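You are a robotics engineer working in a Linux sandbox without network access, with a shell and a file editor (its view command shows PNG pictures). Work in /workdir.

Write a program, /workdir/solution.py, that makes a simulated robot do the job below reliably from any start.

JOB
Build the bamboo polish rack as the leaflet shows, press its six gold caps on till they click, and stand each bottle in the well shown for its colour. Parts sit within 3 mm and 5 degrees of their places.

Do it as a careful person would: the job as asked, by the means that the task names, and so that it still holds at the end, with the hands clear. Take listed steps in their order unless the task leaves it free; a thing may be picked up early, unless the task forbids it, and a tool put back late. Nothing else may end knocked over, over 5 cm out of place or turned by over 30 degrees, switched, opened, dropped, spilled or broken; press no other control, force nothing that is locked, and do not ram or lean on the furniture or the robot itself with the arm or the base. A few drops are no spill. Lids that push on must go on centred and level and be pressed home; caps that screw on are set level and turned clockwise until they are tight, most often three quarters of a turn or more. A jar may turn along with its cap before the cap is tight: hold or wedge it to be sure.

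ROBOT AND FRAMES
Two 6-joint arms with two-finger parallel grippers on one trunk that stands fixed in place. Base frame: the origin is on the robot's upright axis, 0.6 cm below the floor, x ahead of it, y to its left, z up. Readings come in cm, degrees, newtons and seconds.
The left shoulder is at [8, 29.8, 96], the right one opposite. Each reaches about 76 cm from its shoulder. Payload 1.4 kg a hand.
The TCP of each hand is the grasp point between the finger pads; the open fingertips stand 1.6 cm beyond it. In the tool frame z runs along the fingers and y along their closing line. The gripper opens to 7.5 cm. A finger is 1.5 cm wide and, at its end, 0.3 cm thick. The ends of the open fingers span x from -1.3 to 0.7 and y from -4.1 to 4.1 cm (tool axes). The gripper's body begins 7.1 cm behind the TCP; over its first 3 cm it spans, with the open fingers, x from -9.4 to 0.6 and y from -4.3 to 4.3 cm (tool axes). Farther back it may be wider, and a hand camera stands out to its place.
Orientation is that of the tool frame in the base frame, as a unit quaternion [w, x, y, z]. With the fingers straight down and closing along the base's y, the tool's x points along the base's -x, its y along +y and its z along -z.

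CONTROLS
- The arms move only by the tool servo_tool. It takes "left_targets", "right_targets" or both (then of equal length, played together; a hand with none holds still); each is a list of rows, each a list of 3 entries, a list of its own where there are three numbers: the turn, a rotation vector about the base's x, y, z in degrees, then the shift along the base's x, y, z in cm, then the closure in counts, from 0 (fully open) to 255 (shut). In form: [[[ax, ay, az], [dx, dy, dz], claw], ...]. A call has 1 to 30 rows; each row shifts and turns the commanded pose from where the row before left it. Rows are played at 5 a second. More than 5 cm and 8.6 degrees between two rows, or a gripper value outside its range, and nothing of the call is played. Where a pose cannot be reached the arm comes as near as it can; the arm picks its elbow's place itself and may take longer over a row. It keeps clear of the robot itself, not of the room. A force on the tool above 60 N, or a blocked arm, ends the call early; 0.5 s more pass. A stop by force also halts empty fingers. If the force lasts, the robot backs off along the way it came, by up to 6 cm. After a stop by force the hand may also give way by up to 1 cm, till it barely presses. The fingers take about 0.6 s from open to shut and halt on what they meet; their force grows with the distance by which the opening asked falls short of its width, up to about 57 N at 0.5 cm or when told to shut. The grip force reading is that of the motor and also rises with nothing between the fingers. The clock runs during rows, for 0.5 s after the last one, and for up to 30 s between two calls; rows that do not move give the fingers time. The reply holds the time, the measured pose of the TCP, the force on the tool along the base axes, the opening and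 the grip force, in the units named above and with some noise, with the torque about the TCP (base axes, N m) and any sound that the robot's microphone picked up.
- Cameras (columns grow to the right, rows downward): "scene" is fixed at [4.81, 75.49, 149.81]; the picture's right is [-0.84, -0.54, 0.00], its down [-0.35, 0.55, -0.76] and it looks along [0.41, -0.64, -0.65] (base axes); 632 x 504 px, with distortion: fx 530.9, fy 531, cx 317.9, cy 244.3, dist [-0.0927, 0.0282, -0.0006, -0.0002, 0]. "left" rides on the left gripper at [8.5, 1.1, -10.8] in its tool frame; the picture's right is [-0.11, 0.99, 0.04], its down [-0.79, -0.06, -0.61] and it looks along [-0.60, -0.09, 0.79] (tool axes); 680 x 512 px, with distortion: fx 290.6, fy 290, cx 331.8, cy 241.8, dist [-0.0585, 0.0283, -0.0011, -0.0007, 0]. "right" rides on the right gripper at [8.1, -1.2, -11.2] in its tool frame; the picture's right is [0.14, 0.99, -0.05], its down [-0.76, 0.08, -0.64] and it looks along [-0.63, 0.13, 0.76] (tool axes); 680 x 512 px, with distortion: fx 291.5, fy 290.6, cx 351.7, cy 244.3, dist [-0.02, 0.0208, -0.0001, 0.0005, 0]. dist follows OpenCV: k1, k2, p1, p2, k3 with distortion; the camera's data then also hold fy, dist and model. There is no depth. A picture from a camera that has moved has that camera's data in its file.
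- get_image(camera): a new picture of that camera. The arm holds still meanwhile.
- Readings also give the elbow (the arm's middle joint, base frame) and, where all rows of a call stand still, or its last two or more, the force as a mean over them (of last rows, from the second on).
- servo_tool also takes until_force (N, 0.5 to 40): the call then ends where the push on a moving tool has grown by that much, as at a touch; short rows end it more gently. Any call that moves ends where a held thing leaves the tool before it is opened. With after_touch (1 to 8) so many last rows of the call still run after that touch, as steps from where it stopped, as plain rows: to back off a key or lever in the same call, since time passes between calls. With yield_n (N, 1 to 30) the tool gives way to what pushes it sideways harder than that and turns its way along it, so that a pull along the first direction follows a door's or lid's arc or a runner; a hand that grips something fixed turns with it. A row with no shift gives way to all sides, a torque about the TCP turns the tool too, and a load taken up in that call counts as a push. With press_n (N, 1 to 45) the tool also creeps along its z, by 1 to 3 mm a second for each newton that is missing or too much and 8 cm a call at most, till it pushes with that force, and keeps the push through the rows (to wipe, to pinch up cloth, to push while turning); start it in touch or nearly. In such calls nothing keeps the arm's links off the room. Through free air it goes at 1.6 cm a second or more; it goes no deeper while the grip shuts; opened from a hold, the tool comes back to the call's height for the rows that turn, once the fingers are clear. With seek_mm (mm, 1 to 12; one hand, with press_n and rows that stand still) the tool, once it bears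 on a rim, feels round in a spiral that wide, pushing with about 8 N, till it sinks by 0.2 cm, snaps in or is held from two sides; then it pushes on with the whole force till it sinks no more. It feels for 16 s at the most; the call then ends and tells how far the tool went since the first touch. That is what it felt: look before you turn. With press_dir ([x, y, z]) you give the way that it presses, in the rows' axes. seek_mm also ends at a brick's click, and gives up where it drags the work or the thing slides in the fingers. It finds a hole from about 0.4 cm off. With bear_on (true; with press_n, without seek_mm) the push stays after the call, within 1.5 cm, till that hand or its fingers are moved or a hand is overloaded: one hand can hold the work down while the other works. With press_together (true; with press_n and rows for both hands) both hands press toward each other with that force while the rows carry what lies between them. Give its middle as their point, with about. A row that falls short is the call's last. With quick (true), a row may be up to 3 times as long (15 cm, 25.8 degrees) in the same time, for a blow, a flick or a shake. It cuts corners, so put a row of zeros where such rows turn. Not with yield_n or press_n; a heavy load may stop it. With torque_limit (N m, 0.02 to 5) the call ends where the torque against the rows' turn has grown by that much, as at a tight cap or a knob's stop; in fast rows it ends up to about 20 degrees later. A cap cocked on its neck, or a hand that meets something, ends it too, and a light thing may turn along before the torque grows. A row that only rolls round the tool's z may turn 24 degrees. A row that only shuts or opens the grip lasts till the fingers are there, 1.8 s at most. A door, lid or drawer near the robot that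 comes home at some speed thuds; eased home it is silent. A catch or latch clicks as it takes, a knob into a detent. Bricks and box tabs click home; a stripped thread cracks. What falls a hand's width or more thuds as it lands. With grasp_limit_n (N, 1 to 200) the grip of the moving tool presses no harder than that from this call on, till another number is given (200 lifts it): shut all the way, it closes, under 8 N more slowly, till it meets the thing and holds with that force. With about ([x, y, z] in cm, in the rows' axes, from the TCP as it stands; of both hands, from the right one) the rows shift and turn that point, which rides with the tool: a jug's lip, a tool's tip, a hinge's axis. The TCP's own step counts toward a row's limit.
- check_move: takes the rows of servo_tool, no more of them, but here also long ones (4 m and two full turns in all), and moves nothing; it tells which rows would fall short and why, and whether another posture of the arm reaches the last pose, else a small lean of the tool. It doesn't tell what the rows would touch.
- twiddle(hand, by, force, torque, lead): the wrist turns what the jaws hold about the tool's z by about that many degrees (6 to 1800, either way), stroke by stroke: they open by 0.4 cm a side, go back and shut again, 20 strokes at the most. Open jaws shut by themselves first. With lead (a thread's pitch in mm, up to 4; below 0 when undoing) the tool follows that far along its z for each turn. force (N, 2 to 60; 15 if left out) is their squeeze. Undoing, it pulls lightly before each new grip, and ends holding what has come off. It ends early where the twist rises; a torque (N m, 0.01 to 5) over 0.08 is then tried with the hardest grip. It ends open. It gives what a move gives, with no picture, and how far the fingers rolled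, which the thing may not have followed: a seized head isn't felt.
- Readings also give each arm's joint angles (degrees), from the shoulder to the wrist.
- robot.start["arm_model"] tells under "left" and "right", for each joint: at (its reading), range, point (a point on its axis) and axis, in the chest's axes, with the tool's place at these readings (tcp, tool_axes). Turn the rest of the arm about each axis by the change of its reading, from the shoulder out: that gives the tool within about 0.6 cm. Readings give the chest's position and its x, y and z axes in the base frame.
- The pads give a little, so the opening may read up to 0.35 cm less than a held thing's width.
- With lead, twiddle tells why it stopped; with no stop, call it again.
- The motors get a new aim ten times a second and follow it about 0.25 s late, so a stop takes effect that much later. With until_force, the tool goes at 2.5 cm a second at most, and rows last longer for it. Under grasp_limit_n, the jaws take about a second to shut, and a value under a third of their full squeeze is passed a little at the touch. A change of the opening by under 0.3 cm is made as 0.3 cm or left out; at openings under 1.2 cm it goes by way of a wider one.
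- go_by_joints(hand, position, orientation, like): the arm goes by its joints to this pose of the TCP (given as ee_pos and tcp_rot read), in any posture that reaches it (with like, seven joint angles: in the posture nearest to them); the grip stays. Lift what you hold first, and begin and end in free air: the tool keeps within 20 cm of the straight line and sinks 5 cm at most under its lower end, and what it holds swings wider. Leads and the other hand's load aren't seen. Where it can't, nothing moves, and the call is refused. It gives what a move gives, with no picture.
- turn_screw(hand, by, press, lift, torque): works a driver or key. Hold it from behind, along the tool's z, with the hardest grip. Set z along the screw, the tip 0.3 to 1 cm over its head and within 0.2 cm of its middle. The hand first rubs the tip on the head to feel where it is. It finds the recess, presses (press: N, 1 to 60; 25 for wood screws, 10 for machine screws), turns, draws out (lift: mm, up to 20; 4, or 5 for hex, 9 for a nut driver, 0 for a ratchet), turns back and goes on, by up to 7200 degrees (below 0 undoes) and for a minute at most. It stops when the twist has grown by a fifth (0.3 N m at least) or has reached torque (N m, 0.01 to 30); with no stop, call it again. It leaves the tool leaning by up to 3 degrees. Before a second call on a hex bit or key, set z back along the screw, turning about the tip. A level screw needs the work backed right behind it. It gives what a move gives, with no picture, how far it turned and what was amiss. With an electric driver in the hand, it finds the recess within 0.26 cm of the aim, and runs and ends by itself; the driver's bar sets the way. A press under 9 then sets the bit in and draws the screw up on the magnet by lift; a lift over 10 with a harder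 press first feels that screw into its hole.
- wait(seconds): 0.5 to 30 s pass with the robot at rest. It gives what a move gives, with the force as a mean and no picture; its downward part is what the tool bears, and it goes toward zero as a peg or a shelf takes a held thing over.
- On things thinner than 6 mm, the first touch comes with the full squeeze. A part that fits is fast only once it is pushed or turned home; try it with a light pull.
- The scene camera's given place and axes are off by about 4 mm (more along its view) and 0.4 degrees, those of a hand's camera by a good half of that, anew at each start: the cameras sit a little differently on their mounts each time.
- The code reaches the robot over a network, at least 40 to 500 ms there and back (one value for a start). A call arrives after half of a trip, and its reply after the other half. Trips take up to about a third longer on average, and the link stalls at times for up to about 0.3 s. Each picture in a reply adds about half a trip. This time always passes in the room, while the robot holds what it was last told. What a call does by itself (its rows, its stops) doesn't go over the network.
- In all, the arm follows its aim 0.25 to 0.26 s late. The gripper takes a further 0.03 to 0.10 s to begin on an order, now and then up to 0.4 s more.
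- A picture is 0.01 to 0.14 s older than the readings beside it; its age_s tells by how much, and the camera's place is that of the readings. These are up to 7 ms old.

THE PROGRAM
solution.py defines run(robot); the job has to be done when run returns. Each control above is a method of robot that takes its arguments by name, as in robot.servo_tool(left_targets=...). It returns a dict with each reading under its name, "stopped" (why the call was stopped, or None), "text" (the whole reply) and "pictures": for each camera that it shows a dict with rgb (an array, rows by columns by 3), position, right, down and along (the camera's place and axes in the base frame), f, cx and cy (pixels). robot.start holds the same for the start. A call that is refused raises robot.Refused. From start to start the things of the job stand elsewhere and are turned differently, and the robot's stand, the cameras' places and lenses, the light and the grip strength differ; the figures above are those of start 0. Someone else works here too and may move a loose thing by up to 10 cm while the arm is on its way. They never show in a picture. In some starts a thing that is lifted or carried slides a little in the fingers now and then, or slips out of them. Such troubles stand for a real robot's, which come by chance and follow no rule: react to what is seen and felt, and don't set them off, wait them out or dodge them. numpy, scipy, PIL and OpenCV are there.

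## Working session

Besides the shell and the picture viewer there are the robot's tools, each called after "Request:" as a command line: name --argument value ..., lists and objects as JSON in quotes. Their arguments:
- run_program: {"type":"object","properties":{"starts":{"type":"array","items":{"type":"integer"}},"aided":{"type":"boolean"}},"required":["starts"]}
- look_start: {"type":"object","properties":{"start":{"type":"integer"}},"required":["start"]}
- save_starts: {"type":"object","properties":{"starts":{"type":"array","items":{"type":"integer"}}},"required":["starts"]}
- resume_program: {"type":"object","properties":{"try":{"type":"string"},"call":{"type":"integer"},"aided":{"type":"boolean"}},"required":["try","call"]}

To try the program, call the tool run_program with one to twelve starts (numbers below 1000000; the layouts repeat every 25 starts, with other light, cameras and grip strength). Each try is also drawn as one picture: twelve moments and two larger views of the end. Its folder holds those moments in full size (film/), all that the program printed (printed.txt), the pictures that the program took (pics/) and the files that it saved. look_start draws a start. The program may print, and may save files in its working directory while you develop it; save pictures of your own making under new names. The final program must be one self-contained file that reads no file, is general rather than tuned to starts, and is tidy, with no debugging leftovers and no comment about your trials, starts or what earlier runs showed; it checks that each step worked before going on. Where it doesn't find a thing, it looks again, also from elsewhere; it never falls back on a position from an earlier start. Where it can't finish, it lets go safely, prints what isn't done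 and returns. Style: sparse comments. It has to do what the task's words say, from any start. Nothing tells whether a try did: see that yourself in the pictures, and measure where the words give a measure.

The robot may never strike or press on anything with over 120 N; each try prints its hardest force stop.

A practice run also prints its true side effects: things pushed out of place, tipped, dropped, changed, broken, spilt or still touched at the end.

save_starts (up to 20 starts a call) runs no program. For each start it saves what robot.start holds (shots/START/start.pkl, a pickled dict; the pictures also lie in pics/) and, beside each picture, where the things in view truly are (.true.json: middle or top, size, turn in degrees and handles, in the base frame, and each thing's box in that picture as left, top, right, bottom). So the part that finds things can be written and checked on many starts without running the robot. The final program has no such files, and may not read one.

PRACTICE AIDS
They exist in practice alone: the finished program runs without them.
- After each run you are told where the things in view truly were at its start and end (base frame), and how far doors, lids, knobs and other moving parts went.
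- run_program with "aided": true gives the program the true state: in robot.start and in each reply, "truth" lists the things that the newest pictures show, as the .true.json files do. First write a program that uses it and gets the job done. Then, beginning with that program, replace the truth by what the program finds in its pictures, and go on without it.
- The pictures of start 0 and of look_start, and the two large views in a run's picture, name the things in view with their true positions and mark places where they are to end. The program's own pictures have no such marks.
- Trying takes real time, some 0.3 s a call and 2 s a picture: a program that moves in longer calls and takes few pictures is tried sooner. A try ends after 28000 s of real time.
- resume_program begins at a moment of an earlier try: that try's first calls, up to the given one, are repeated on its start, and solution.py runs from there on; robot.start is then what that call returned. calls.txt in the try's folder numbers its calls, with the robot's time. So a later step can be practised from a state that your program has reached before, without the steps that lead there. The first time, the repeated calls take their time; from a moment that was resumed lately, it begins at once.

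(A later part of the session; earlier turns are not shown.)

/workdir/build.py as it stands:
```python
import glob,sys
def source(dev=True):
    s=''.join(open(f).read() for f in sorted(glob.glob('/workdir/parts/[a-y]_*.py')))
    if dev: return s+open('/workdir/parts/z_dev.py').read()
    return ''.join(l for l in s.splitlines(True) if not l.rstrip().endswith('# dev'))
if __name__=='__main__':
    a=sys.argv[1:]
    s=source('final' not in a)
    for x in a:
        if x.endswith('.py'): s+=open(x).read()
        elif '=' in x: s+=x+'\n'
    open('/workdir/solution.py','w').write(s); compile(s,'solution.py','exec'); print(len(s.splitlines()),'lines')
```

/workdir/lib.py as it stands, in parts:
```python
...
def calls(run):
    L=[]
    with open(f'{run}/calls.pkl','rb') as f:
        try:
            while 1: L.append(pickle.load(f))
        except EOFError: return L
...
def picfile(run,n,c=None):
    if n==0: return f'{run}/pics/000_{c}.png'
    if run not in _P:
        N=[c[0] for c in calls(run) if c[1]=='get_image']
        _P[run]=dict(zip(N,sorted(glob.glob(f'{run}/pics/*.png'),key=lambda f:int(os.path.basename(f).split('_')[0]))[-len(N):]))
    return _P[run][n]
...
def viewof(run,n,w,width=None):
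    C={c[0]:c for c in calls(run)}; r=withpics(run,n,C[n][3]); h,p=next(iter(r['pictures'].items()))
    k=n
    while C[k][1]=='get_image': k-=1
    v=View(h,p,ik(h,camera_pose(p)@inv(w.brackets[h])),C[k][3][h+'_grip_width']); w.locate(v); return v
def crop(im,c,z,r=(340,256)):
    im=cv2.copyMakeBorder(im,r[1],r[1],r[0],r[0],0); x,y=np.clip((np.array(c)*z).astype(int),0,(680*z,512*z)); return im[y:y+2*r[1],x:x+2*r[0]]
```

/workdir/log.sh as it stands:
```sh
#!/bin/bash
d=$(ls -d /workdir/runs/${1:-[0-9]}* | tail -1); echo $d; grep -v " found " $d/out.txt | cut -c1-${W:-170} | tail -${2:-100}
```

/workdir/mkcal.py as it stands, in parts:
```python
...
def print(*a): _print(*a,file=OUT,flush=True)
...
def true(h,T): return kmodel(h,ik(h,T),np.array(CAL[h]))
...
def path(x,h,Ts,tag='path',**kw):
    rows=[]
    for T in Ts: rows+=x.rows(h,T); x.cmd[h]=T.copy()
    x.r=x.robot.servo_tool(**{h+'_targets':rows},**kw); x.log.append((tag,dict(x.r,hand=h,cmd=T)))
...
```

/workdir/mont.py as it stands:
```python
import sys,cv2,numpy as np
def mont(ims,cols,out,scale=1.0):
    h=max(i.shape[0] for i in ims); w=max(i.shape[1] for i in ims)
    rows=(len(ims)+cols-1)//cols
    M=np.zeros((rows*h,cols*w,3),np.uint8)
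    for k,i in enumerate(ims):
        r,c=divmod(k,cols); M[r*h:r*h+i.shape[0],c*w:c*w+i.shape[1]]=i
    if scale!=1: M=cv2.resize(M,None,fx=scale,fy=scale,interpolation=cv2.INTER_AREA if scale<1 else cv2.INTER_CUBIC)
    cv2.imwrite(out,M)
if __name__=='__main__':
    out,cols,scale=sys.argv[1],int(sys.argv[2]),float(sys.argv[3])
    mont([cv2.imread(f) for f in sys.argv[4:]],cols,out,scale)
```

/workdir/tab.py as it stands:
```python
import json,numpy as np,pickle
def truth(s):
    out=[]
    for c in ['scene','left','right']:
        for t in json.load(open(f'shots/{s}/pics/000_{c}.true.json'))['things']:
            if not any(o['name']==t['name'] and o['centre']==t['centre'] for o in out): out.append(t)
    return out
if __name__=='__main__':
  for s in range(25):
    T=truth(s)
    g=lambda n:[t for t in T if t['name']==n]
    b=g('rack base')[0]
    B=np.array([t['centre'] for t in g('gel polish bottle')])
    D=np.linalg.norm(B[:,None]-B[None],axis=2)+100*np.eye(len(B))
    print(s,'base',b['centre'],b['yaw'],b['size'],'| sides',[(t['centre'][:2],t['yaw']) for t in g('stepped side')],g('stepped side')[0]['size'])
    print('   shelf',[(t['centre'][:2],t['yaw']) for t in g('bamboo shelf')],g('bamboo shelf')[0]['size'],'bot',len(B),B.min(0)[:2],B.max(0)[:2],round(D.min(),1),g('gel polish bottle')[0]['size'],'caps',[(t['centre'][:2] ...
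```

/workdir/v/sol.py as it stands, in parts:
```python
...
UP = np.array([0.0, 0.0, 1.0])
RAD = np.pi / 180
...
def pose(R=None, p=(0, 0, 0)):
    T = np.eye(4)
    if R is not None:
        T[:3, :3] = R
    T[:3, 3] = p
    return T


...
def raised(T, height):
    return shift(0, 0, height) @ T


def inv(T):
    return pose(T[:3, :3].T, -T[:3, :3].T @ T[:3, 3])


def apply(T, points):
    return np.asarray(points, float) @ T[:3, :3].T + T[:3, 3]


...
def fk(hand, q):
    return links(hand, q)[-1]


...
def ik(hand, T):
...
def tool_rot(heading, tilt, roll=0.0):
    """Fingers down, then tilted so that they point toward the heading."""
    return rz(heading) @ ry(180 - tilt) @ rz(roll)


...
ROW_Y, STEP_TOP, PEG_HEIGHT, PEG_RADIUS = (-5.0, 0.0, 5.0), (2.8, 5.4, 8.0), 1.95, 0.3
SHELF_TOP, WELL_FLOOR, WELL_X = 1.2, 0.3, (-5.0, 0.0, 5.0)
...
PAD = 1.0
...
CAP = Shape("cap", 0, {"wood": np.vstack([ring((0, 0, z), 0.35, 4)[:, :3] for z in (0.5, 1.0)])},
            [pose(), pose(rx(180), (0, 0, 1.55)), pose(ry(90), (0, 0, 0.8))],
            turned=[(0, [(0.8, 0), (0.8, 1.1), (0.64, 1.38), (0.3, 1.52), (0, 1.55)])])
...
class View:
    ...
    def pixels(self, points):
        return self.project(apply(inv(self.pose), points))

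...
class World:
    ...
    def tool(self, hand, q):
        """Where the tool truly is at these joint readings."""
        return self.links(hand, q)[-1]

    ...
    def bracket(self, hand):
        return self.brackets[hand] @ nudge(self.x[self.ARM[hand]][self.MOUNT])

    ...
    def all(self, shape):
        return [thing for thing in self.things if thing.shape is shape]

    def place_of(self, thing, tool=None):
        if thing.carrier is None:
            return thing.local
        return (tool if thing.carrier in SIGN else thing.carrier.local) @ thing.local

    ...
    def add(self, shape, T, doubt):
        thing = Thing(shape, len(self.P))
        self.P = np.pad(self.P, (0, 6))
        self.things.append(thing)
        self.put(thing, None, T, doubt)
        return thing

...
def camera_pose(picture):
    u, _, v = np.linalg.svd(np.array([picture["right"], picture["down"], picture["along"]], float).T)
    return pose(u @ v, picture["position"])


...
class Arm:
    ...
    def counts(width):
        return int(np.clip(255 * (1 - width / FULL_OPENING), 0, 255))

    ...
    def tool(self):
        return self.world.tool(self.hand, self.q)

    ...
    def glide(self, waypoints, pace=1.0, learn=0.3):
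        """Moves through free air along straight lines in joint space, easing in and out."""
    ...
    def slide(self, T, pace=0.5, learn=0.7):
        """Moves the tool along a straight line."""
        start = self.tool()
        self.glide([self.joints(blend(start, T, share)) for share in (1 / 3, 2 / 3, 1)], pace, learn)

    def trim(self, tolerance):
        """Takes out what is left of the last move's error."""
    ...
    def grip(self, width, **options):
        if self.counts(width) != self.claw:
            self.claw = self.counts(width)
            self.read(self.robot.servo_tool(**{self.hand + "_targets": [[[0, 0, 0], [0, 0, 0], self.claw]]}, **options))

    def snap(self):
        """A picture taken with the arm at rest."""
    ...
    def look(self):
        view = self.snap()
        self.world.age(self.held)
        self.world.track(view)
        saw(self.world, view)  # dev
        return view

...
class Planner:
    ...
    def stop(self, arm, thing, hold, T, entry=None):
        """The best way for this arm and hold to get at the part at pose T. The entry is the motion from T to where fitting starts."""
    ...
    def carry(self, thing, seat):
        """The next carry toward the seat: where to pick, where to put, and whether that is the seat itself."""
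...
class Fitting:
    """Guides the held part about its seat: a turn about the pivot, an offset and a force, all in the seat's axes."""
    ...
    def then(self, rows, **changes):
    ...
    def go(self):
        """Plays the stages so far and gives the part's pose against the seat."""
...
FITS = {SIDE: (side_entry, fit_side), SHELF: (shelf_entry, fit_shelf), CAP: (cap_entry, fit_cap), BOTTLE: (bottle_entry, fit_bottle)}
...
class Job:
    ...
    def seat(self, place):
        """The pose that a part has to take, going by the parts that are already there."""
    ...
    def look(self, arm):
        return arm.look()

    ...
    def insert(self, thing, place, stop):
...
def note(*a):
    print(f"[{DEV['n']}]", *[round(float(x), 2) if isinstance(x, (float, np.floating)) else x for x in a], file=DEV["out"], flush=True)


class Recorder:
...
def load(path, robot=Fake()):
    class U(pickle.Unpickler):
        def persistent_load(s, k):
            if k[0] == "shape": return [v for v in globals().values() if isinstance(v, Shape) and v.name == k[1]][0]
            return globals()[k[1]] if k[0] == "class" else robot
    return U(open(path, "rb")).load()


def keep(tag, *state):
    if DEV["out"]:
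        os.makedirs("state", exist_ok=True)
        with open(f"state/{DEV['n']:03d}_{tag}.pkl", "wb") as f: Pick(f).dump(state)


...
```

```bash
cd /workdir && W=230 ./log.sh 022 400 | grep -v -e trim -e resnap | sed 's/np.float64//g'; ls runs/022*/ov
```

```text
/workdir/runs/022_start10
[208]   at [ 0.26 -0.12 -0.45] [0.1  0.28 0.02] F [-5.9, -3.9, -0.1] asked (0, 0, 0) (0, 0, (0.1098384240748227)) (0, 0.3, -1.5) [0. 0. 0.]
[211]   retrack False ['cap'] 0.83 0.85
[211] [ -0.15  -0.6  149.59   0.11   0.17  -0.02]
[215] [  0.21  -0.64 149.55   0.09   0.12  -0.  ]
[224] 1 [-1.2, -0.3, 1.0] [ 0.02 -0.06  0.15] [([44.7, -4.4, 83.0], 0)] ['stopped', 'text', 'clock', 'chest position', 'chest axes', 'truth', 'pictures']
[225] 3 [1.1, 1.7, 4.2] [ 0.02 -0.06  0.07] [([44.7, -4.4, 83.0], 0)] 
[226] 6 [-0.3, 0.0, 5.2] [-0.04 -0.14 -0.05] [([44.7, -4.4, 83.0], 0)] 
[227] 10 [-2.2, -0.7, 9.8] [-0.16 -0.13 -0.21] [([44.7, -4.5, 83.0], 0)] 
[228] 15 [3.4, 1.7, 15.5] [-0.26 -0.17 -0.37] [([44.6, -4.5, 83.0], 0)] 
[229] 20 [0.2, 0.0, 18.5] [-0.5  -0.55 -0.64] [([44.6, -4.8, 83.0], 0)] 
[230] 25 [-0.6, 0.6, 22.9] [-0.7  -0.76 -0.97] [([44.6, -4.8, 83.0], 0)] 
[231] 30 [-2.2, -1.8, 24.9] [-0.84 -0.95 -1.6 ] [([44.6, -4.9, 83.0], 0)] 
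[232] 35 [0.4, 0.8, 29.1] [-0.95 -0.94 -1.74] [([44.6, -5.0, 83.0], 0)] 
[233] 40 [-1.4, -0.5, 34.6] [-1.04 -0.99 -1.94] [([44.5, -5.0, 83.0], 0)] 
[241] [ -0.14  -0.74 149.52   0.1    0.09   0.  ]
211.jpg
213.jpg
215.jpg
222.jpg
237.jpg
239.jpg
241.jpg
```

```bash
cd /workdir && python3 - <<'E'
from lib import *
run='runs/022_start10'
job,place,cap=load(glob.glob(run+'/state/*press.pkl')[0]); w=job.world
I=[]
for n in (211,213,215,222,239,241):
    v=viewof(run,n,w); c=v.pixels(w.place_of(cap)[:3,3])
    I.append(crop(cv2.resize(v.rgb[...,::-1],None,fx=5,fy=5,interpolation=cv2.INTER_CUBIC),c,5,(250,200)))
mont(I,3,'v/m.png')
E
ls runs/022_start10/film; cat runs/022_start10/calls.txt | tail -36 | cut -c1-200
```

```text
00_0s.png
01_24s.png
02_41s.png
03_72s.png
04_95s.png
05_114s.png
06_147s.png
07_173s.png
08_219s.png
09_278s.png
10_334s.png
11_394s.png
206 347.4 s get_image
207 349.1 s servo_tool
208 352.9 s servo_tool
209 354.0 s servo_tool
210 355.7 s servo_tool
211 356.0 s get_image
212 358.6 s servo_tool
213 358.9 s get_image
214 361.1 s servo_tool
215 361.4 s get_image
216 363.0 s servo_tool
217 366.3 s servo_tool
218 367.4 s servo_tool
219 368.5 s servo_tool
220 369.8 s servo_tool
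221 370.0 s get_image
222 370.3 s get_image
223 371.9 s servo_tool
224 373.1 s servo_tool
225 374.3 s servo_tool
226 375.5 s servo_tool
227 376.6 s servo_tool
228 377.7 s servo_tool
229 378.9 s servo_tool
230 380.0 s servo_tool
231 381.3 s servo_tool
232 382.4 s servo_tool
233 383.6 s servo_tool
234 385.6 s servo_tool
235 387.1 s servo_tool
236 388.2 s servo_tool
237 388.5 s get_image
238 390.7 s servo_tool
239 390.9 s get_image
240 393.2 s servo_tool
241 393.4 s get_image
```

View /workdir/v/m.png

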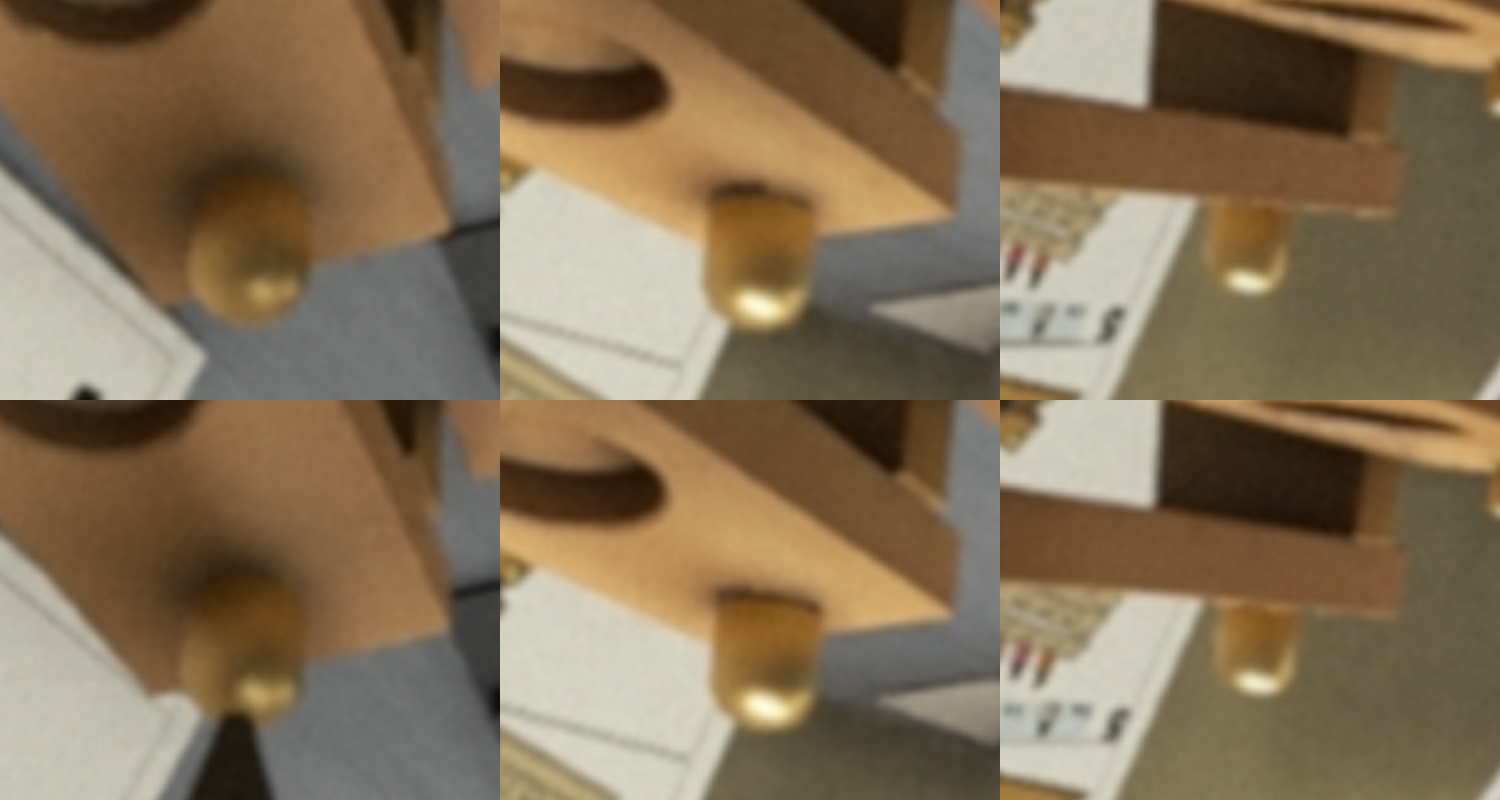

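```bash
cd /workdir && python3 - <<'E'
from lib import *
import re,collections
K=collections.Counter()
for run in sorted(glob.glob('runs/0*')):
    if not os.path.exists(run+'/calls.pkl'): continue
    try: C=calls(run)
    except Exception as e: continue
    for c in C:
        if not isinstance(c,tuple) or len(c)!=4: continue
        for l in c[3]['text'].split('\n'): K[re.sub(r'[-\d.]+','',l)[:110]]+=1
for k,v in K.items(): print(v,k)
E
cat runs/022_start10/printed.txt; cat start0/pics/000_scene.true.json 2>/dev/null | head -5; python3 -c "
from tab import truth
import json,glob
S=set()
for f in glob.glob('/workdir/shots/*/pics/*.true.json'):
    d=json.load(open(f))
    for t in (d if isinstance(d,list) else d['things']):
        k=(t['name'],tuple(t))
        if k not in S: S.add(k); print(t)
"
```

```text
966 clock: 
966 left_ee_pos: [, , ]
966 left_tcp_rot: [, , , ]
966 left_force: [, , ]
966 left_ft_torque: [, , ]
966 left_grip_width: 
966 left_grasp_force: 
966 left_joint angles: [, , , , , , ]
966 left_elbow: [, , ]
966 right_ee_pos: [, , ]
966 right_tcp_rot: [, , , ]
966 right_force: [, , ]
966 right_ft_torque: [, , ]
966 right_grip_width: 
966 right_grasp_force: 
966 right_joint angles: [, , , , , , ]
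966 right_elbow: [, , ]
966 chest position: [, , ]
966 chest axes: [[, , ], [, , ], [, , ]]
576 right joints allow a turn about the tool's z of: [, ]
375 left joints allow a turn about the tool's z of: [, ]
735 taken
2 the right forearm leant on something, up to  N
46 left_mean force: [, , ]
46 right_mean force: [, , ]
1 stops so far: 
1 stopped in row  (right hand): the arm was blocked (hand on something outside); the commanded pose is now the m
{'name': 'rack base', 'centre': [49.2, 2.7, 75.9], 'size': [22.2, 16.9, 1.6], 'yaw': -91.0, 'tilt': 0, 'foot_top_z': [75.1, 76.7], 'box': [269, 192, 427, 298]}
{'name': 'stepped side', 'centre': [54.9, 29.1, 80.2], 'size': [1.1, 14.1, 9.3], 'yaw': -176.0, 'tilt': 0, 'foot_top_z': [75.5, 84.9], 'box': [177, 247, 248, 344]}
{'name': 'bamboo shelf', 'centre': [39.4, -29.7, 75.6], 'size': [20.3, 4.4, 1.1], 'yaw': -84.0, 'tilt': 0, 'foot_top_z': [75.1, 76.2], 'box': [457, 154, 515, 209]}
{'name': 'gel polish bottle', 'centre': [39.3, 42.6, 78.4], 'size': [2.7, 2.7, 6.6], 'yaw': -72.0, 'tilt': 0, 'foot_top_z': [75.1, 81.6], 'box': [215, 391, 240, 438]}
{'name': 'bamboo shelf', 'centre': [55.2, -25.1, 75.6], 'size': [20.3, 4.4, 1.1], 'yaw': -73.0, 'tilt': 0, 'foot_top_z': [75.1, 76.2]}
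{'name': 'locking cap', 'centre': [38.1, -11.2, 75.8], 'size': [1.5, 1.5, 1.5], 'yaw': -48.0, 'tilt': 0, 'foot_top_z': [75.1, 76.5], 'box': [443, 221, 452, 231]}
{'name': 'gel polish bottle', 'centre': [37.8, 30.8, 76.8], 'size': [2.7, 2.7, 6.5], 'yaw': 11.0, 'tilt': 0, 'foot_top_z': [73.5, 80.0]}
{'name': 'stepped side', 'centre': [62.4, 10.5, 78.6], 'size': [1.1, 13.9, 9.2], 'yaw': 163.0, 'tilt': 0, 'foot_top_z': [74.0, 83.2]}
{'name': 'locking cap', 'centre': [52.8, -55.8, 74.2], 'size': [1.5, 1.5, 1.4], 'yaw': -63.0, 'tilt': 0, 'foot_top_z': [73.5, 74.9]}
```

```bash
cd /workdir && ls runs/022_start10/state; cat > x_cal.py <<'E'
def run(robot):
    robot = Recorder(robot, 237); job, place, cap = load('/workdir/runs/022_start10/state/222_press.pkl', robot); w = job.world; s = w.scale; arm = job.bench.arms['right']
    arm.q = ik('right', camera_pose(robot.start['pictures']['right']) @ inv(w.brackets['right'])); arm.aim = arm.q; arm.command = fk('right', arm.q + arm.lag); arm.claw = arm.counts(4); arm.width = 4
    R = arm.tool()[:3, :3]; arm.slide(raised(arm.tool(), -1)); arm.look()
    T = pose(R, apply(w.place_of(cap), (0, 0, 1.0)) - PAD * R[:, 2])
    show = lambda: note(arm.width, arm.reply['right_force'], [(t['centre'], t['tilt']) for t in arm.reply['truth'] if t['name'] in ('stepped side', 'bamboo shelf')])
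    arm.slide(T); arm.trim(0.1); arm.grip(0); show()
    for z in (0.4, 0.8, 1.2):
        arm.slide(raised(T, z)); show()
    arm.snap()
    if max(t['tilt'] for t in arm.reply['truth'] if t['name'] == 'bamboo shelf') > 1: return
    arm.slide(raised(T, 6))
    arm.glide([ik('right', pose(tool_rot(50, 100), (38, -2, 102)))])
    left = job.bench.arms['left']; left.grip(7.5)
    for h in (-110, -125):
        R = tool_rot(h, 100); eye = apply(arm.tool(), (0, 0, 1)) - 24 * R @ (-np.sin(18 * RAD), 0, np.cos(18 * RAD))
        q = ik('left', raised(pose(R, eye - R @ w.bracket('left')[:3, 3]), w.x[0])); note(q)
    robot.get_image(camera='scene')
E
python3 build.py x_cal.py
```

```text
222_press.pkl
1863 lines
```

Request:
resume_program --try "022_start10" --call 237 --aided true

```text
start 10: the program ran to its end; ended at 405 s after 13 calls; force stops 0; side effects: rack cap is still touched; picture: runs/023_start10/film.png
truly, at the start (base frame, cm): rack base middle [39.8, -3.5, 75.0], turned -100.0 degrees; stepped side middle [44.3, 24.0, 79.4], turned 169.0 degrees; stepped side middle [49.1, 23.1, 79.4], turned 169.0 degrees; bamboo shelf middle [24.2, -31.9, 74.8], turned -90.0 degrees; gel polish bottle middle [29.6, 34.2, 77.5], turned -10.0 degrees; gel polish bottle middle [21.5, 30.4, 77.5], turned 23.0 degrees; gel polish bottle middle [29.3, 39.3, 77.5], turned -132.0 degrees; bamboo shelf middle [31.3, -31.5, 74.8], turned -86.0 degrees; gel polish bottle middle [43.3, 38.1, 77.5], turned -38.0 degrees; gel polish bottle middle [36.5, 39.9, 77.5], turned -50.0 degrees; gel polish bottle middle [24.9, 11.6, 77.5], turned 15.0 degrees; bamboo shelf middle [39.1, -32.5, 74.8], turned -78.0 degrees; gel polish bottle middle [21.3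, 19.5, 77.5], turned 19.0 degrees; gel polish bottle middle [24.0, 24.6, 77.5], turned 85.0 degrees; gel polish bottle middle [32.2, 15.4, 77.5], turned -63.0 degrees; locking cap middle [51.5, -21.4, 74.9], turned 32.0 degrees
truly, at the end (base frame, cm): rack base middle [39.9, -3.5, 75.0], turned -100.0 degrees; stepped side middle [38.4, -12.3, 79.6], turned -100.0 degrees; stepped side middle [41.5, 5.2, 79.6], turned -100.0 degrees; bamboo shelf middle [35.3, -2.7, 78.1], turned 80.0 degrees; gel polish bottle middle [29.6, 34.2, 77.5], turned -10.0 degrees; gel polish bottle middle [21.5, 30.4, 77.5], turned 23.0 degrees; gel polish bottle middle [29.3, 39.3, 77.5], turned -132.0 degrees; bamboo shelf middle [40.0, -3.6, 80.6], turned 80.0 degrees; gel polish bottle middle [43.3, 38.1, 77.5], turned -38.0 degrees; gel polish bottle middle [36.5, 39.9, 77.5], turned -50.0 degrees; gel polish bottle middle [24.9, 11.6, 77.5], turned 15.0 degrees; bamboo shelf middle [44.6, -4.4, 83.0], turned 80.0 degrees; gel polish bottle middle [21.3, 19.5, 77.5], turned 19.0 degrees; gel polish bottle middle [24.0, 24.6, 77.5], turned 85.0 degrees; gel polish bottle middle [32.2, 15.4, 77.5], turned -63.0 degrees; locking cap middle [51.5, -21.4, 74.9], turned 32.0 degrees
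```

```bash
cd /workdir && W=230 ./log.sh 023 400 | grep -v -e trim -e resnap | sed 's/np.float64//g'; ls runs/023*/pics
```

```text
/workdir/runs/023_start10
[242] 1.4 [0.8, 0.1, 1.1] [([38.4, -12.3, 79.6], 0), ([41.5, 5.2, 79.6], 0), ([35.3, -2.7, 78.1], 0), ([40.0, -3.6, 80.6], 0), ([44.6, -4.4, 83.0], 0)]
[243] 1.4 [2.0, 2.3, -0.4] [([38.4, -12.3, 79.6], 0), ([41.5, 5.2, 79.6], 0), ([35.3, -2.8, 78.1], 0), ([40.0, -3.6, 80.6], 0), ([44.6, -4.4, 83.0], 0)]
[244] 1.4 [-2.4, -2.4, -1.8] [([38.4, -12.3, 79.6], 0), ([41.5, 5.2, 79.6], 0), ([35.3, -2.7, 78.1], 0), ([40.0, -3.6, 80.6], 0), ([44.6, -4.4, 83.0], 0)]
[245] 1.4 [-1.2, -2.1, -2.4] [([38.4, -12.3, 79.6], 0), ([41.5, 5.2, 79.6], 0), ([35.3, -2.7, 78.1], 0), ([40.0, -3.6, 80.6], 0), ([44.6, -4.4, 83.0], 0)]
[249] [  -5.39   71.7    53.11  180.15   72.36 -146.33]
[249] None
278_right.json
278_right.png
280_right.json
280_right.png
287_right.json
287_right.png
291_scene.json
291_scene.png
```

```bash
cd /workdir && python3 - <<'E'
import cv2
from mont import mont
R='runs/023_start10/pics/'
Z=lambda im,z:cv2.resize(im,None,fx=z,fy=z,interpolation=cv2.INTER_CUBIC)
mont([Z(cv2.imread(R+'287_right.png')[150:278,250:420],4),Z(cv2.imread(R+'280_right.png')[150:278,250:420],4),cv2.copyMakeBorder(cv2.imread(R+'291_scene.png'),0,8,0,48,0)],3,'v/m.png')
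E
ls v | head -50
```

```text
D.pkl
ba0.pkl
ba1.pkl
k1.pkl
k10.pkl
k4.pkl
l.png
m.png
m1.png
m2.png
o1.txt
o2.txt
parts_bak1
sol.py
x0.pkl
```

View /workdir/v/m.png

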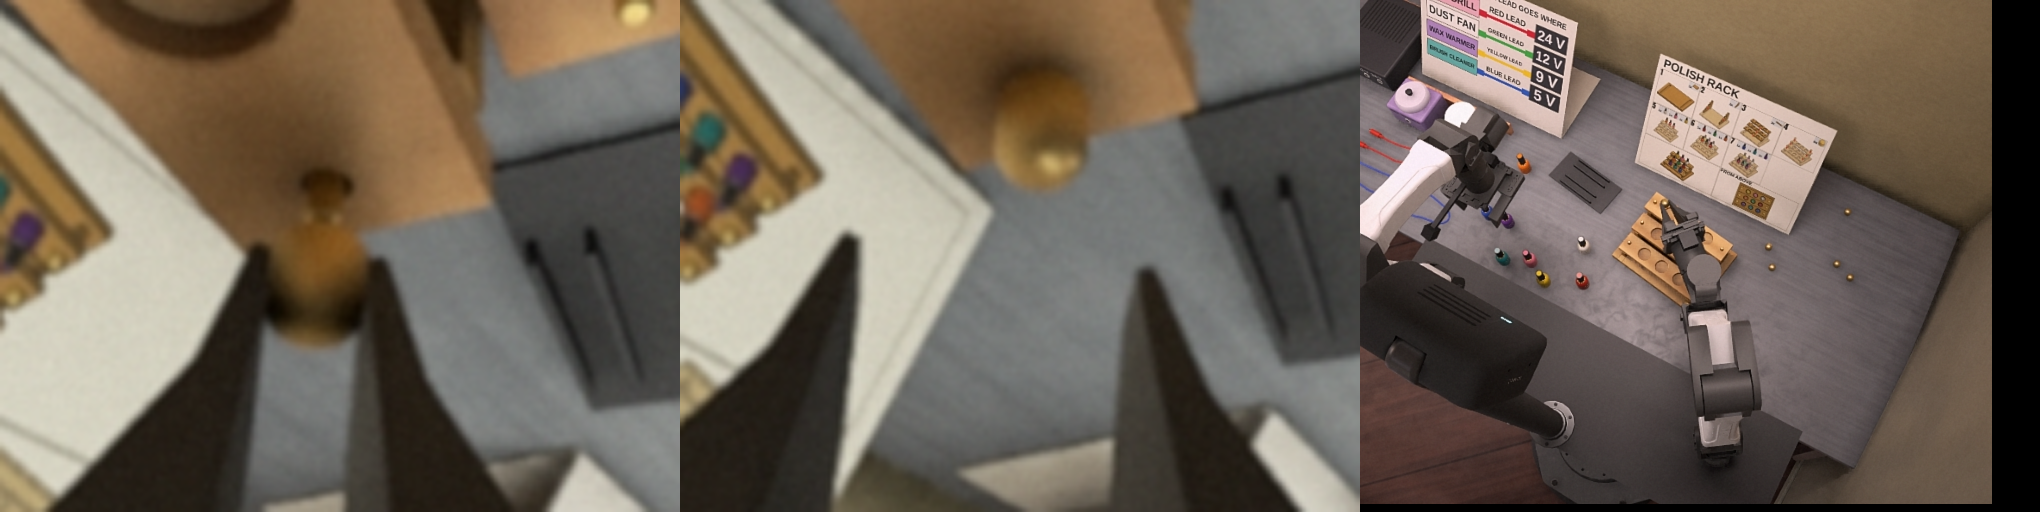

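```bash
cd /workdir && cat > x_cal.py <<'E'
def run(robot):
    robot = Recorder(robot, 207); job, place, stop, fitting = load('/workdir/runs/021_start10/state/207_fit.pkl', robot); w = job.world; s = w.scale; arm = stop.arm; cap = arm.held
    tip = (PEG_HEIGHT - SHELF_TOP) * s
    def see():
        arm.look(); T = inv(job.seat(place)) @ arm.tool() @ cap.local
        note('   SEEN', T[:3, 3], [t['centre'] for t in arm.reply['truth'] if t['centre'][2] > 82 and t['name'] in ('locking cap', 'bamboo shelf')])
    fitting.then(6, turn=(0, 0, 0), offset=(0, 0, tip + 0.3)).go(); arm.trim(0.05); see()
    fitting.then(4, offset=(0, 0, 0.35)).go(); see()
    for f in (2, -2, 2, -2):
        fitting.then(4, force=(0, f, 0)).go(); see()
    fitting.then(4, force=(0, 0, 0)).go(); see()
    for F in (1, 3, 6, 10, 14, 18, 22):
        fitting.then(3, offset=(0, 0, 0.1), force=(0, 0, -F)).go()
        if F < 4: see()
        if arm.clicks: break
    fitting.then(5, force=(0, 0, -1)).go(); see()
    keep('end', job, place, cap)
E
python3 build.py x_cal.py
```

```text
1862 lines
```

Request:
resume_program --try "021_start10" --call 207 --aided true

```text
start 10: the program ran to its end; ended at 381 s after 29 calls; force stops 0; side effects: rack cap is still touched; picture: runs/024_start10/film.png
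truly, at the start (base frame, cm): rack base middle [39.8, -3.5, 75.0], turned -100.0 degrees; stepped side middle [44.3, 24.0, 79.4], turned 169.0 degrees; stepped side middle [49.1, 23.1, 79.4], turned 169.0 degrees; bamboo shelf middle [24.2, -31.9, 74.8], turned -90.0 degrees; gel polish bottle middle [29.6, 34.2, 77.5], turned -10.0 degrees; gel polish bottle middle [21.5, 30.4, 77.5], turned 23.0 degrees; gel polish bottle middle [29.3, 39.3, 77.5], turned -132.0 degrees; bamboo shelf middle [31.3, -31.5, 74.8], turned -86.0 degrees; gel polish bottle middle [43.3, 38.1, 77.5], turned -38.0 degrees; gel polish bottle middle [36.5, 39.9, 77.5], turned -50.0 degrees; gel polish bottle middle [24.9, 11.6, 77.5], turned 15.0 degrees; bamboo shelf middle [39.1, -32.5, 74.8], turned -78.0 degrees; gel polish bottle middle [21.3, 19.5, 77.5], turned 19.0 degrees; gel polish bottle middle [24.0, 24.6, 77.5], turned 85.0 degrees; gel polish bottle middle [32.2, 15.4, 77.5], turned -63.0 degrees; locking cap middle [51.5, -21.4, 74.9], turned 32.0 degrees
truly, at the end (base frame, cm): rack base middle [39.9, -3.5, 75.0], turned -100.0 degrees; stepped side middle [38.4, -12.3, 79.6], turned -100.0 degrees; stepped side middle [41.5, 5.2, 79.6], turned -100.0 degrees; bamboo shelf middle [35.3, -2.8, 78.1], turned 80.0 degrees; gel polish bottle middle [29.6, 34.2, 77.5], turned -10.0 degrees; gel polish bottle middle [21.5, 30.4, 77.5], turned 23.0 degrees; gel polish bottle middle [29.3, 39.3, 77.5], turned -132.0 degrees; bamboo shelf middle [40.0, -3.5, 80.6], turned 80.0 degrees; gel polish bottle middle [43.3, 38.1, 77.5], turned -38.0 degrees; gel polish bottle middle [36.5, 39.9, 77.5], turned -50.0 degrees; gel polish bottle middle [24.9, 11.6, 77.5], turned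 15.0 degrees; bamboo shelf middle [44.7, -4.4, 83.0], turned 80.0 degrees; gel polish bottle middle [21.3, 19.5, 77.5], turned 19.0 degrees; gel polish bottle middle [24.0, 24.6, 77.5], turned 85.0 degrees; gel polish bottle middle [32.2, 15.4, 77.5], turned -63.0 degrees; locking cap middle [51.5, -21.4, 74.9], turned 32.0 degrees
```

```bash
cd /workdir && W=150 ./log.sh 024 400 | grep -v -e resnap | sed 's/np.float64//g'; ls runs/024*/ov
```

```text
/workdir/runs/024_start10
[208]   at [-0.12 -0.13 -0.39] [ 0.07 -0.    1.24] F [-8.0, -6.0, -1.4] asked (0, 0, 0) (0, 0, (1.0098384240748226)) (0, 0, 0) [0. 0. 0.]
[208]   trim [ 0.01  0.06 -0.22]
[209]   trim [ 0.01  0.03 -0.29]
[210]   trim [-0.08 -0.12 -0.15]
[212]   fit cap16:1.00
[212]    SEEN [-0.16 -0.13  0.98] [[44.7, -4.4, 83.0]]
[213]   at [0.01 0.16 0.47] [-0.15 -0.06  0.36] F [-6.6, -5.0, -0.2] asked (0, 0, 0) (0, 0, 0.35) (0, 0, 0) [0. 0. 0.]
[215]   fit cap16:1.00
[215]    SEEN [-0.1   0.07  0.46] [[44.7, -4.4, 83.0]]
[216]   at [0.76 0.35 0.12] [-0.02  0.45  0.45] F [-2.5, -0.3, 0.9] asked (0, 0, 0) (0, 0, 0.35) (0, 2, 0) [0. 0. 0.]
[217]   fit cap16:1.00
[217]    SEEN [-0.16  0.22  0.43] [[44.7, -4.4, 83.0]]
[218]   at [-0.36  0.48  0.74] [-0.34 -0.39  0.45] F [4.2, 1.1, 1.0] asked (0, 0, 0) (0, 0, 0.35) (0, -2, 0) [0. 0. 0.]
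[219]   retrack True ['shelf', 'shelf', 'shelf'] 0.61 0.9
[219]   fit cap16:1.00
[219]    SEEN [-0.16  0.09  0.42] [[44.7, -4.4, 83.0]]
[220]   at [ 2.17  0.34 -0.26] [-0.07  1.03  0.66] F [4.1, 4.3, 0.5] asked (0, 0, 0) (0, 0, 0.35) (0, 2, 0) [0. 0. 0.]
[221]   fit cap16:1.00
[221]    SEEN [-0.34  0.74  0.59] [[44.7, -4.4, 83.0]]
[222]   at [-0.87  0.17  0.58] [-0.11 -0.6   0.46] F [3.7, 2.7, 2.7] asked (0, 0, 0) (0, 0, 0.35) (0, -2, 0) [0. 0. 0.]
[223]   fit cap16:1.00
[223]    SEEN [-0.04 -0.3   0.45] [[44.7, -4.4, 83.0]]
[224]   at [-0.04  0.15  0.63] [-0.13 -0.15  0.47] F [4.2, 3.4, 0.1] asked (0, 0, 0) (0, 0, 0.35) (0, 0, 0) [0. 0. 0.]
[225]   fit cap16:1.00
[225]    SEEN [-0.36 -0.33  0.44] [[44.7, -4.4, 83.0]]
[226]   at [0.2  0.25 0.72] [-0.15 -0.12  0.35] F [-2.5, -2.4, 2.4] asked (0, 0, 0) (0, 0, 0.1) (0, 0, -1) [0. 0. 0.]
[227]   fit cap16:1.00
[227]    SEEN [-0.28 -0.16  0.42] [[44.7, -4.4, 83.0]]
[228]   at [-0.07  0.37  0.79] [-0.21 -0.12  0.29] F [-0.2, 1.0, 6.7] asked (0, 0, 0) (0, 0, 0.1) (0, 0, -3) [0. 0. 0.]
[229]   fit cap16:1.00
[229]    SEEN [-0.31 -0.14  0.4 ] [[44.7, -4.4, 83.0]]
[230]   at [-0.07  0.16  0.77] [-0.19 -0.26  0.24] F [-5.1, -4.8, 5.2] asked (0, 0, 0) (0, 0, 0.1) (0, 0, -6) [0. 0. 0.]
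[231]   at [-0.25  0.17  0.75] [-0.19 -0.27  0.15] F [1.9, 1.2, 10.5] asked (0, 0, 0) (0, 0, 0.1) (0, 0, -10) [0. 0. 0.]
[232]   at [-0.51 -0.04  0.88] [-0.14 -0.33 -0.01] F [-1.0, -0.6, 14.3] asked (0, 0, 0) (0, 0, 0.1) (0, 0, -14) [0. 0. 0.]
[233]   at [-0.61 -0.28  0.98] [-0.07 -0.51 -0.2 ] F [-4.1, -2.5, 17.0] asked (0, 0, 0) (0, 0, 0.1) (0, 0, -18) [0. 0. 0.]
[234]   at [-0.86 -0.76  0.89] [ 0.02 -0.63 -0.48] F [-0.1, 0.5, 20.6] asked (0, 0, 0) (0, 0, 0.1) (0, 0, -22) [0. 0. 0.]
[235]   at [0.05 0.12 0.7 ] [-0.16 -0.06  0.46] F [-0.7, -0.6, 0.0] asked (0, 0, 0) (0, 0, 0.1) (0, 0, -1) [0. 0. 0.]
[236]   fit cap16:1.00
[236]    SEEN [-0.22 -0.09  0.42] [[44.7, -4.4, 83.0]]
212.jpg
215.jpg
217.jpg
219.jpg
221.jpg
223.jpg
225.jpg
227.jpg
229.jpg
236.jpg
```

```bash
cd /workdir && python3 - <<'E'
from lib import *
run='runs/024_start10'
I=[]
for n in (212,215,217,219,221,223,225,227,236):
    im=cv2.imread(picfile(run,n)); I.append(cv2.resize(im[165:250,270:380],None,fx=5,fy=5,interpolation=cv2.INTER_CUBIC))
mont(I,3,'v/m.png')
E
```

```text
(no output)
```

View /workdir/v/m.png

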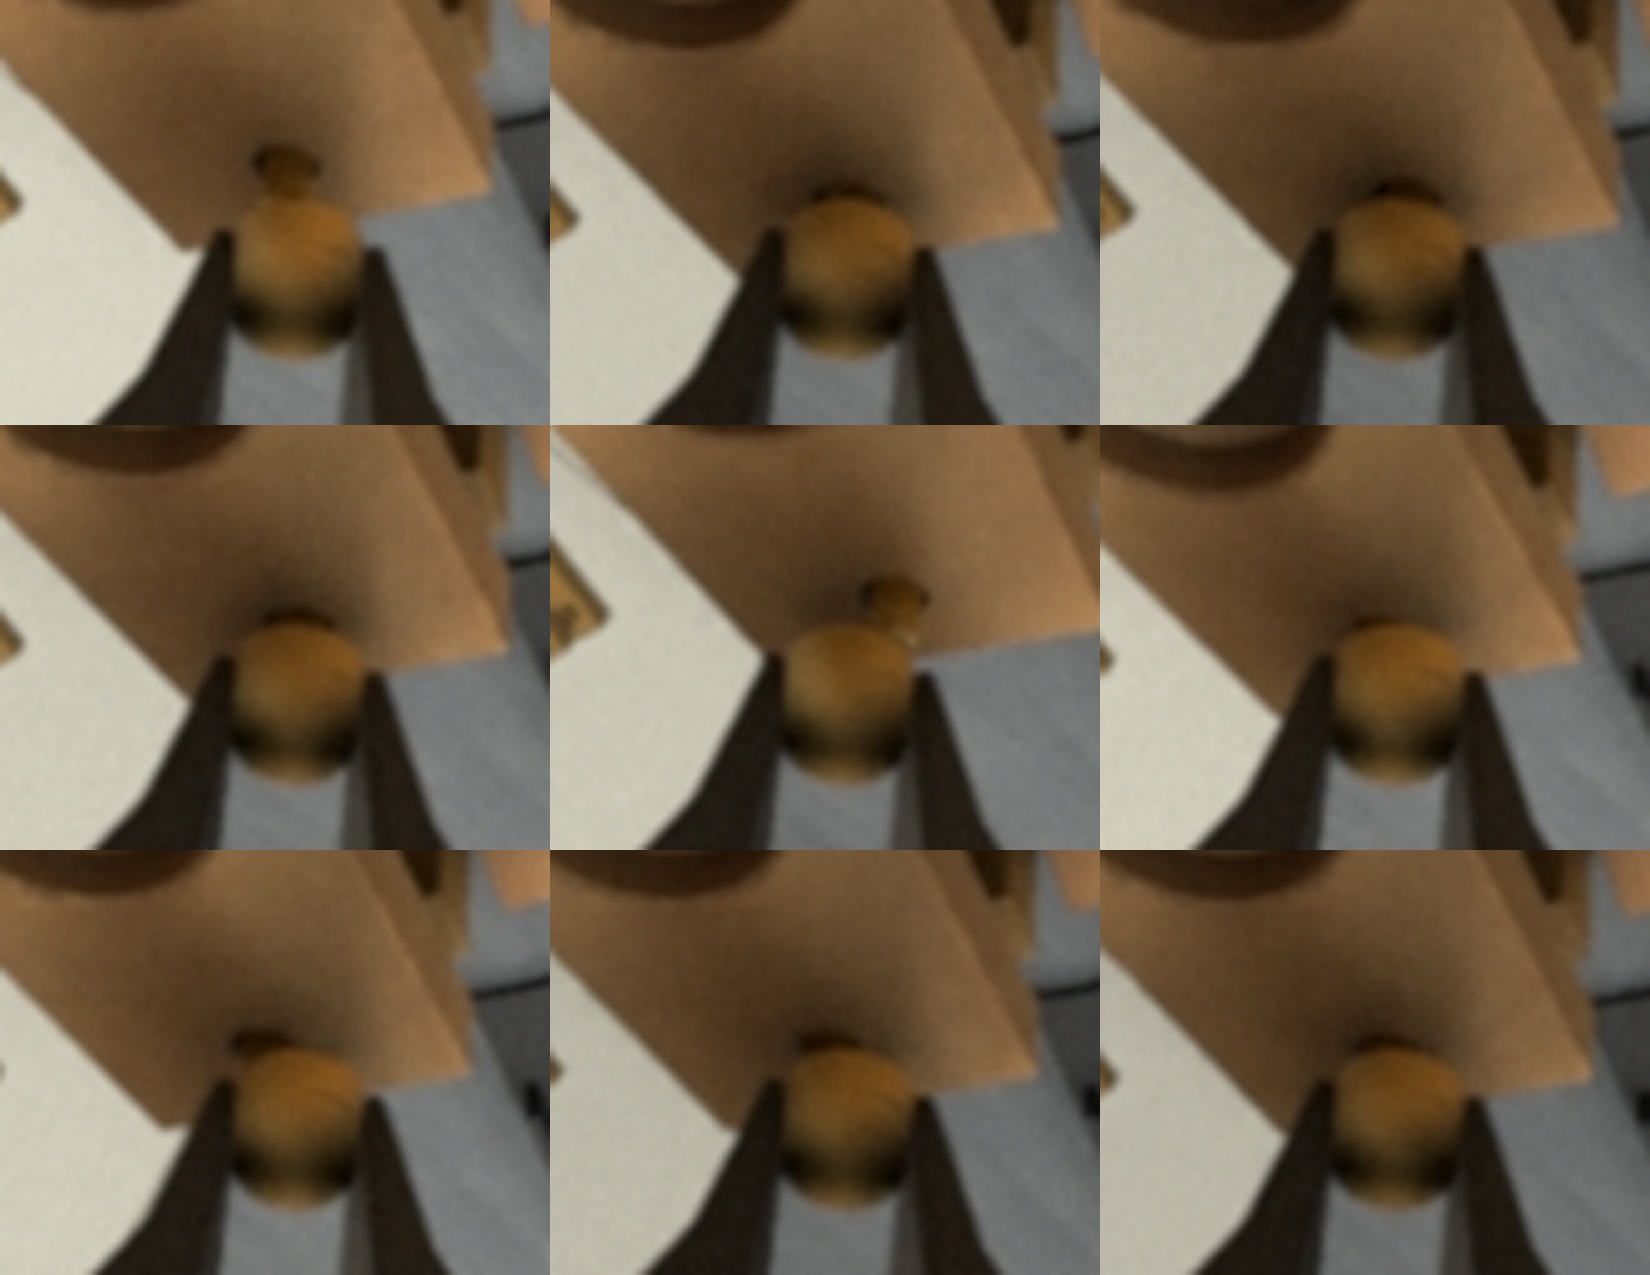

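```bash
cd /workdir
cat > x_cal.py <<'E'
def run(robot):
    robot = Recorder(robot, 195); job, = load('/workdir/runs/021_start10/state/195_step.pkl', robot); w = job.world; s = w.scale
    cap = min(w.all(CAP), key=lambda t: np.linalg.norm(t.local[:2, 3] - (51.5, -21.4))); place = (CAP, 2, -1)
    pick, stop, final = job.planner.carry(cap, job.seat(place)); arm = pick.arm
    def show():
        T = w.place_of(cap, arm.tool()); c = apply(T, (0, 0, .775 * s)) + UP * w.x[0]
        note('   EST', c, 'seat', job.seat(place)[:3, 3] + UP * (w.x[0] + .775 * s), [(t['centre'], t['tilt'], t['foot_top_z']) for t in arm.reply['truth'] if t['centre'][2] > 82 or t['name'] == 'locking cap'])
    look = arm.look; go = Fitting.go
    job.look = lambda a: (look(), show())
    def go2(f):
        r = go(f); show(); return r
    Fitting.go = go2
    def fit(fitting, s):
        tip = (PEG_HEIGHT - SHELF_TOP) * s
        fitting.then(3, offset=(0, -0.15, tip)).then(2, force=(0, 0, -1.5)).go()
        fitting.then(4, offset=(0, 0.1, tip - 0.2), force=(0, 1.5, -1.5)).go()
        fitting.then(6, turn=(0, 0, 0), offset=(0, 0, tip - 0.6), force=(0, 0.3, -1.5)).go()
        for force in (3, 6, 10, 15, 20, 25):
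            fitting.then(2, force=(0, 0, -force)).go()
        fitting.then(6, force=(0, 0, -1)).go()
        return True
    FITS[CAP] = cap_entry, fit
    globals()['keep'] = lambda *a: 0
    job.pick(cap, pick); job.insert(cap, place, stop)
E
python3 build.py x_cal.py
```

```text
1869 lines
```

Request:
resume_program --try "021_start10" --call 195 --aided true

```text
start 10: the program ran to its end; ended at 363 s after 24 calls; force stops 0; side effects: none; picture: runs/025_start10/film.png
truly, at the start (base frame, cm): rack base middle [39.8, -3.5, 75.0], turned -100.0 degrees; stepped side middle [44.3, 24.0, 79.4], turned 169.0 degrees; stepped side middle [49.1, 23.1, 79.4], turned 169.0 degrees; bamboo shelf middle [24.2, -31.9, 74.8], turned -90.0 degrees; gel polish bottle middle [29.6, 34.2, 77.5], turned -10.0 degrees; gel polish bottle middle [21.5, 30.4, 77.5], turned 23.0 degrees; gel polish bottle middle [29.3, 39.3, 77.5], turned -132.0 degrees; bamboo shelf middle [31.3, -31.5, 74.8], turned -86.0 degrees; gel polish bottle middle [43.3, 38.1, 77.5], turned -38.0 degrees; gel polish bottle middle [36.5, 39.9, 77.5], turned -50.0 degrees; gel polish bottle middle [24.9, 11.6, 77.5], turned 15.0 degrees; bamboo shelf middle [39.1, -32.5, 74.8], turned -78.0 degrees; gel polish bottle middle [21.3, 19.5, 77.5], turned 19.0 degrees; gel polish bottle middle [24.0, 24.6, 77.5], turned 85.0 degrees; gel polish bottle middle [32.2, 15.4, 77.5], turned -63.0 degrees; locking cap middle [51.5, -21.4, 74.9], turned 32.0 degrees
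truly, at the end (base frame, cm): rack base middle [39.9, -3.5, 75.0], turned -100.0 degrees; stepped side middle [38.4, -12.3, 79.6], turned -100.0 degrees; stepped side middle [41.5, 5.2, 79.6], turned -100.0 degrees; bamboo shelf middle [35.3, -2.8, 78.1], turned 80.0 degrees; gel polish bottle middle [29.6, 34.2, 77.5], turned -10.0 degrees; gel polish bottle middle [21.5, 30.4, 77.5], turned 23.0 degrees; gel polish bottle middle [29.3, 39.3, 77.5], turned -132.0 degrees; bamboo shelf middle [40.0, -3.5, 80.6], turned 80.0 degrees; gel polish bottle middle [43.3, 38.1, 77.5], turned -38.0 degrees; gel polish bottle middle [36.5, 39.9, 77.5], turned -50.0 degrees; gel polish bottle middle [24.9, 11.6, 77.5], turned 15.0 degrees; bamboo shelf middle [44.7, -4.4, 83.0], turned 80.0 degrees; gel polish bottle middle [21.3, 19.5, 77.5], turned 19.0 degrees; gel polish bottle middle [24.0, 24.6, 77.5], turned 85.0 degrees; gel polish bottle middle [32.2, 15.4, 77.5], turned -63.0 degrees; locking cap middle [46.2, 4.4, 84.4], turned 66.0 degrees
```

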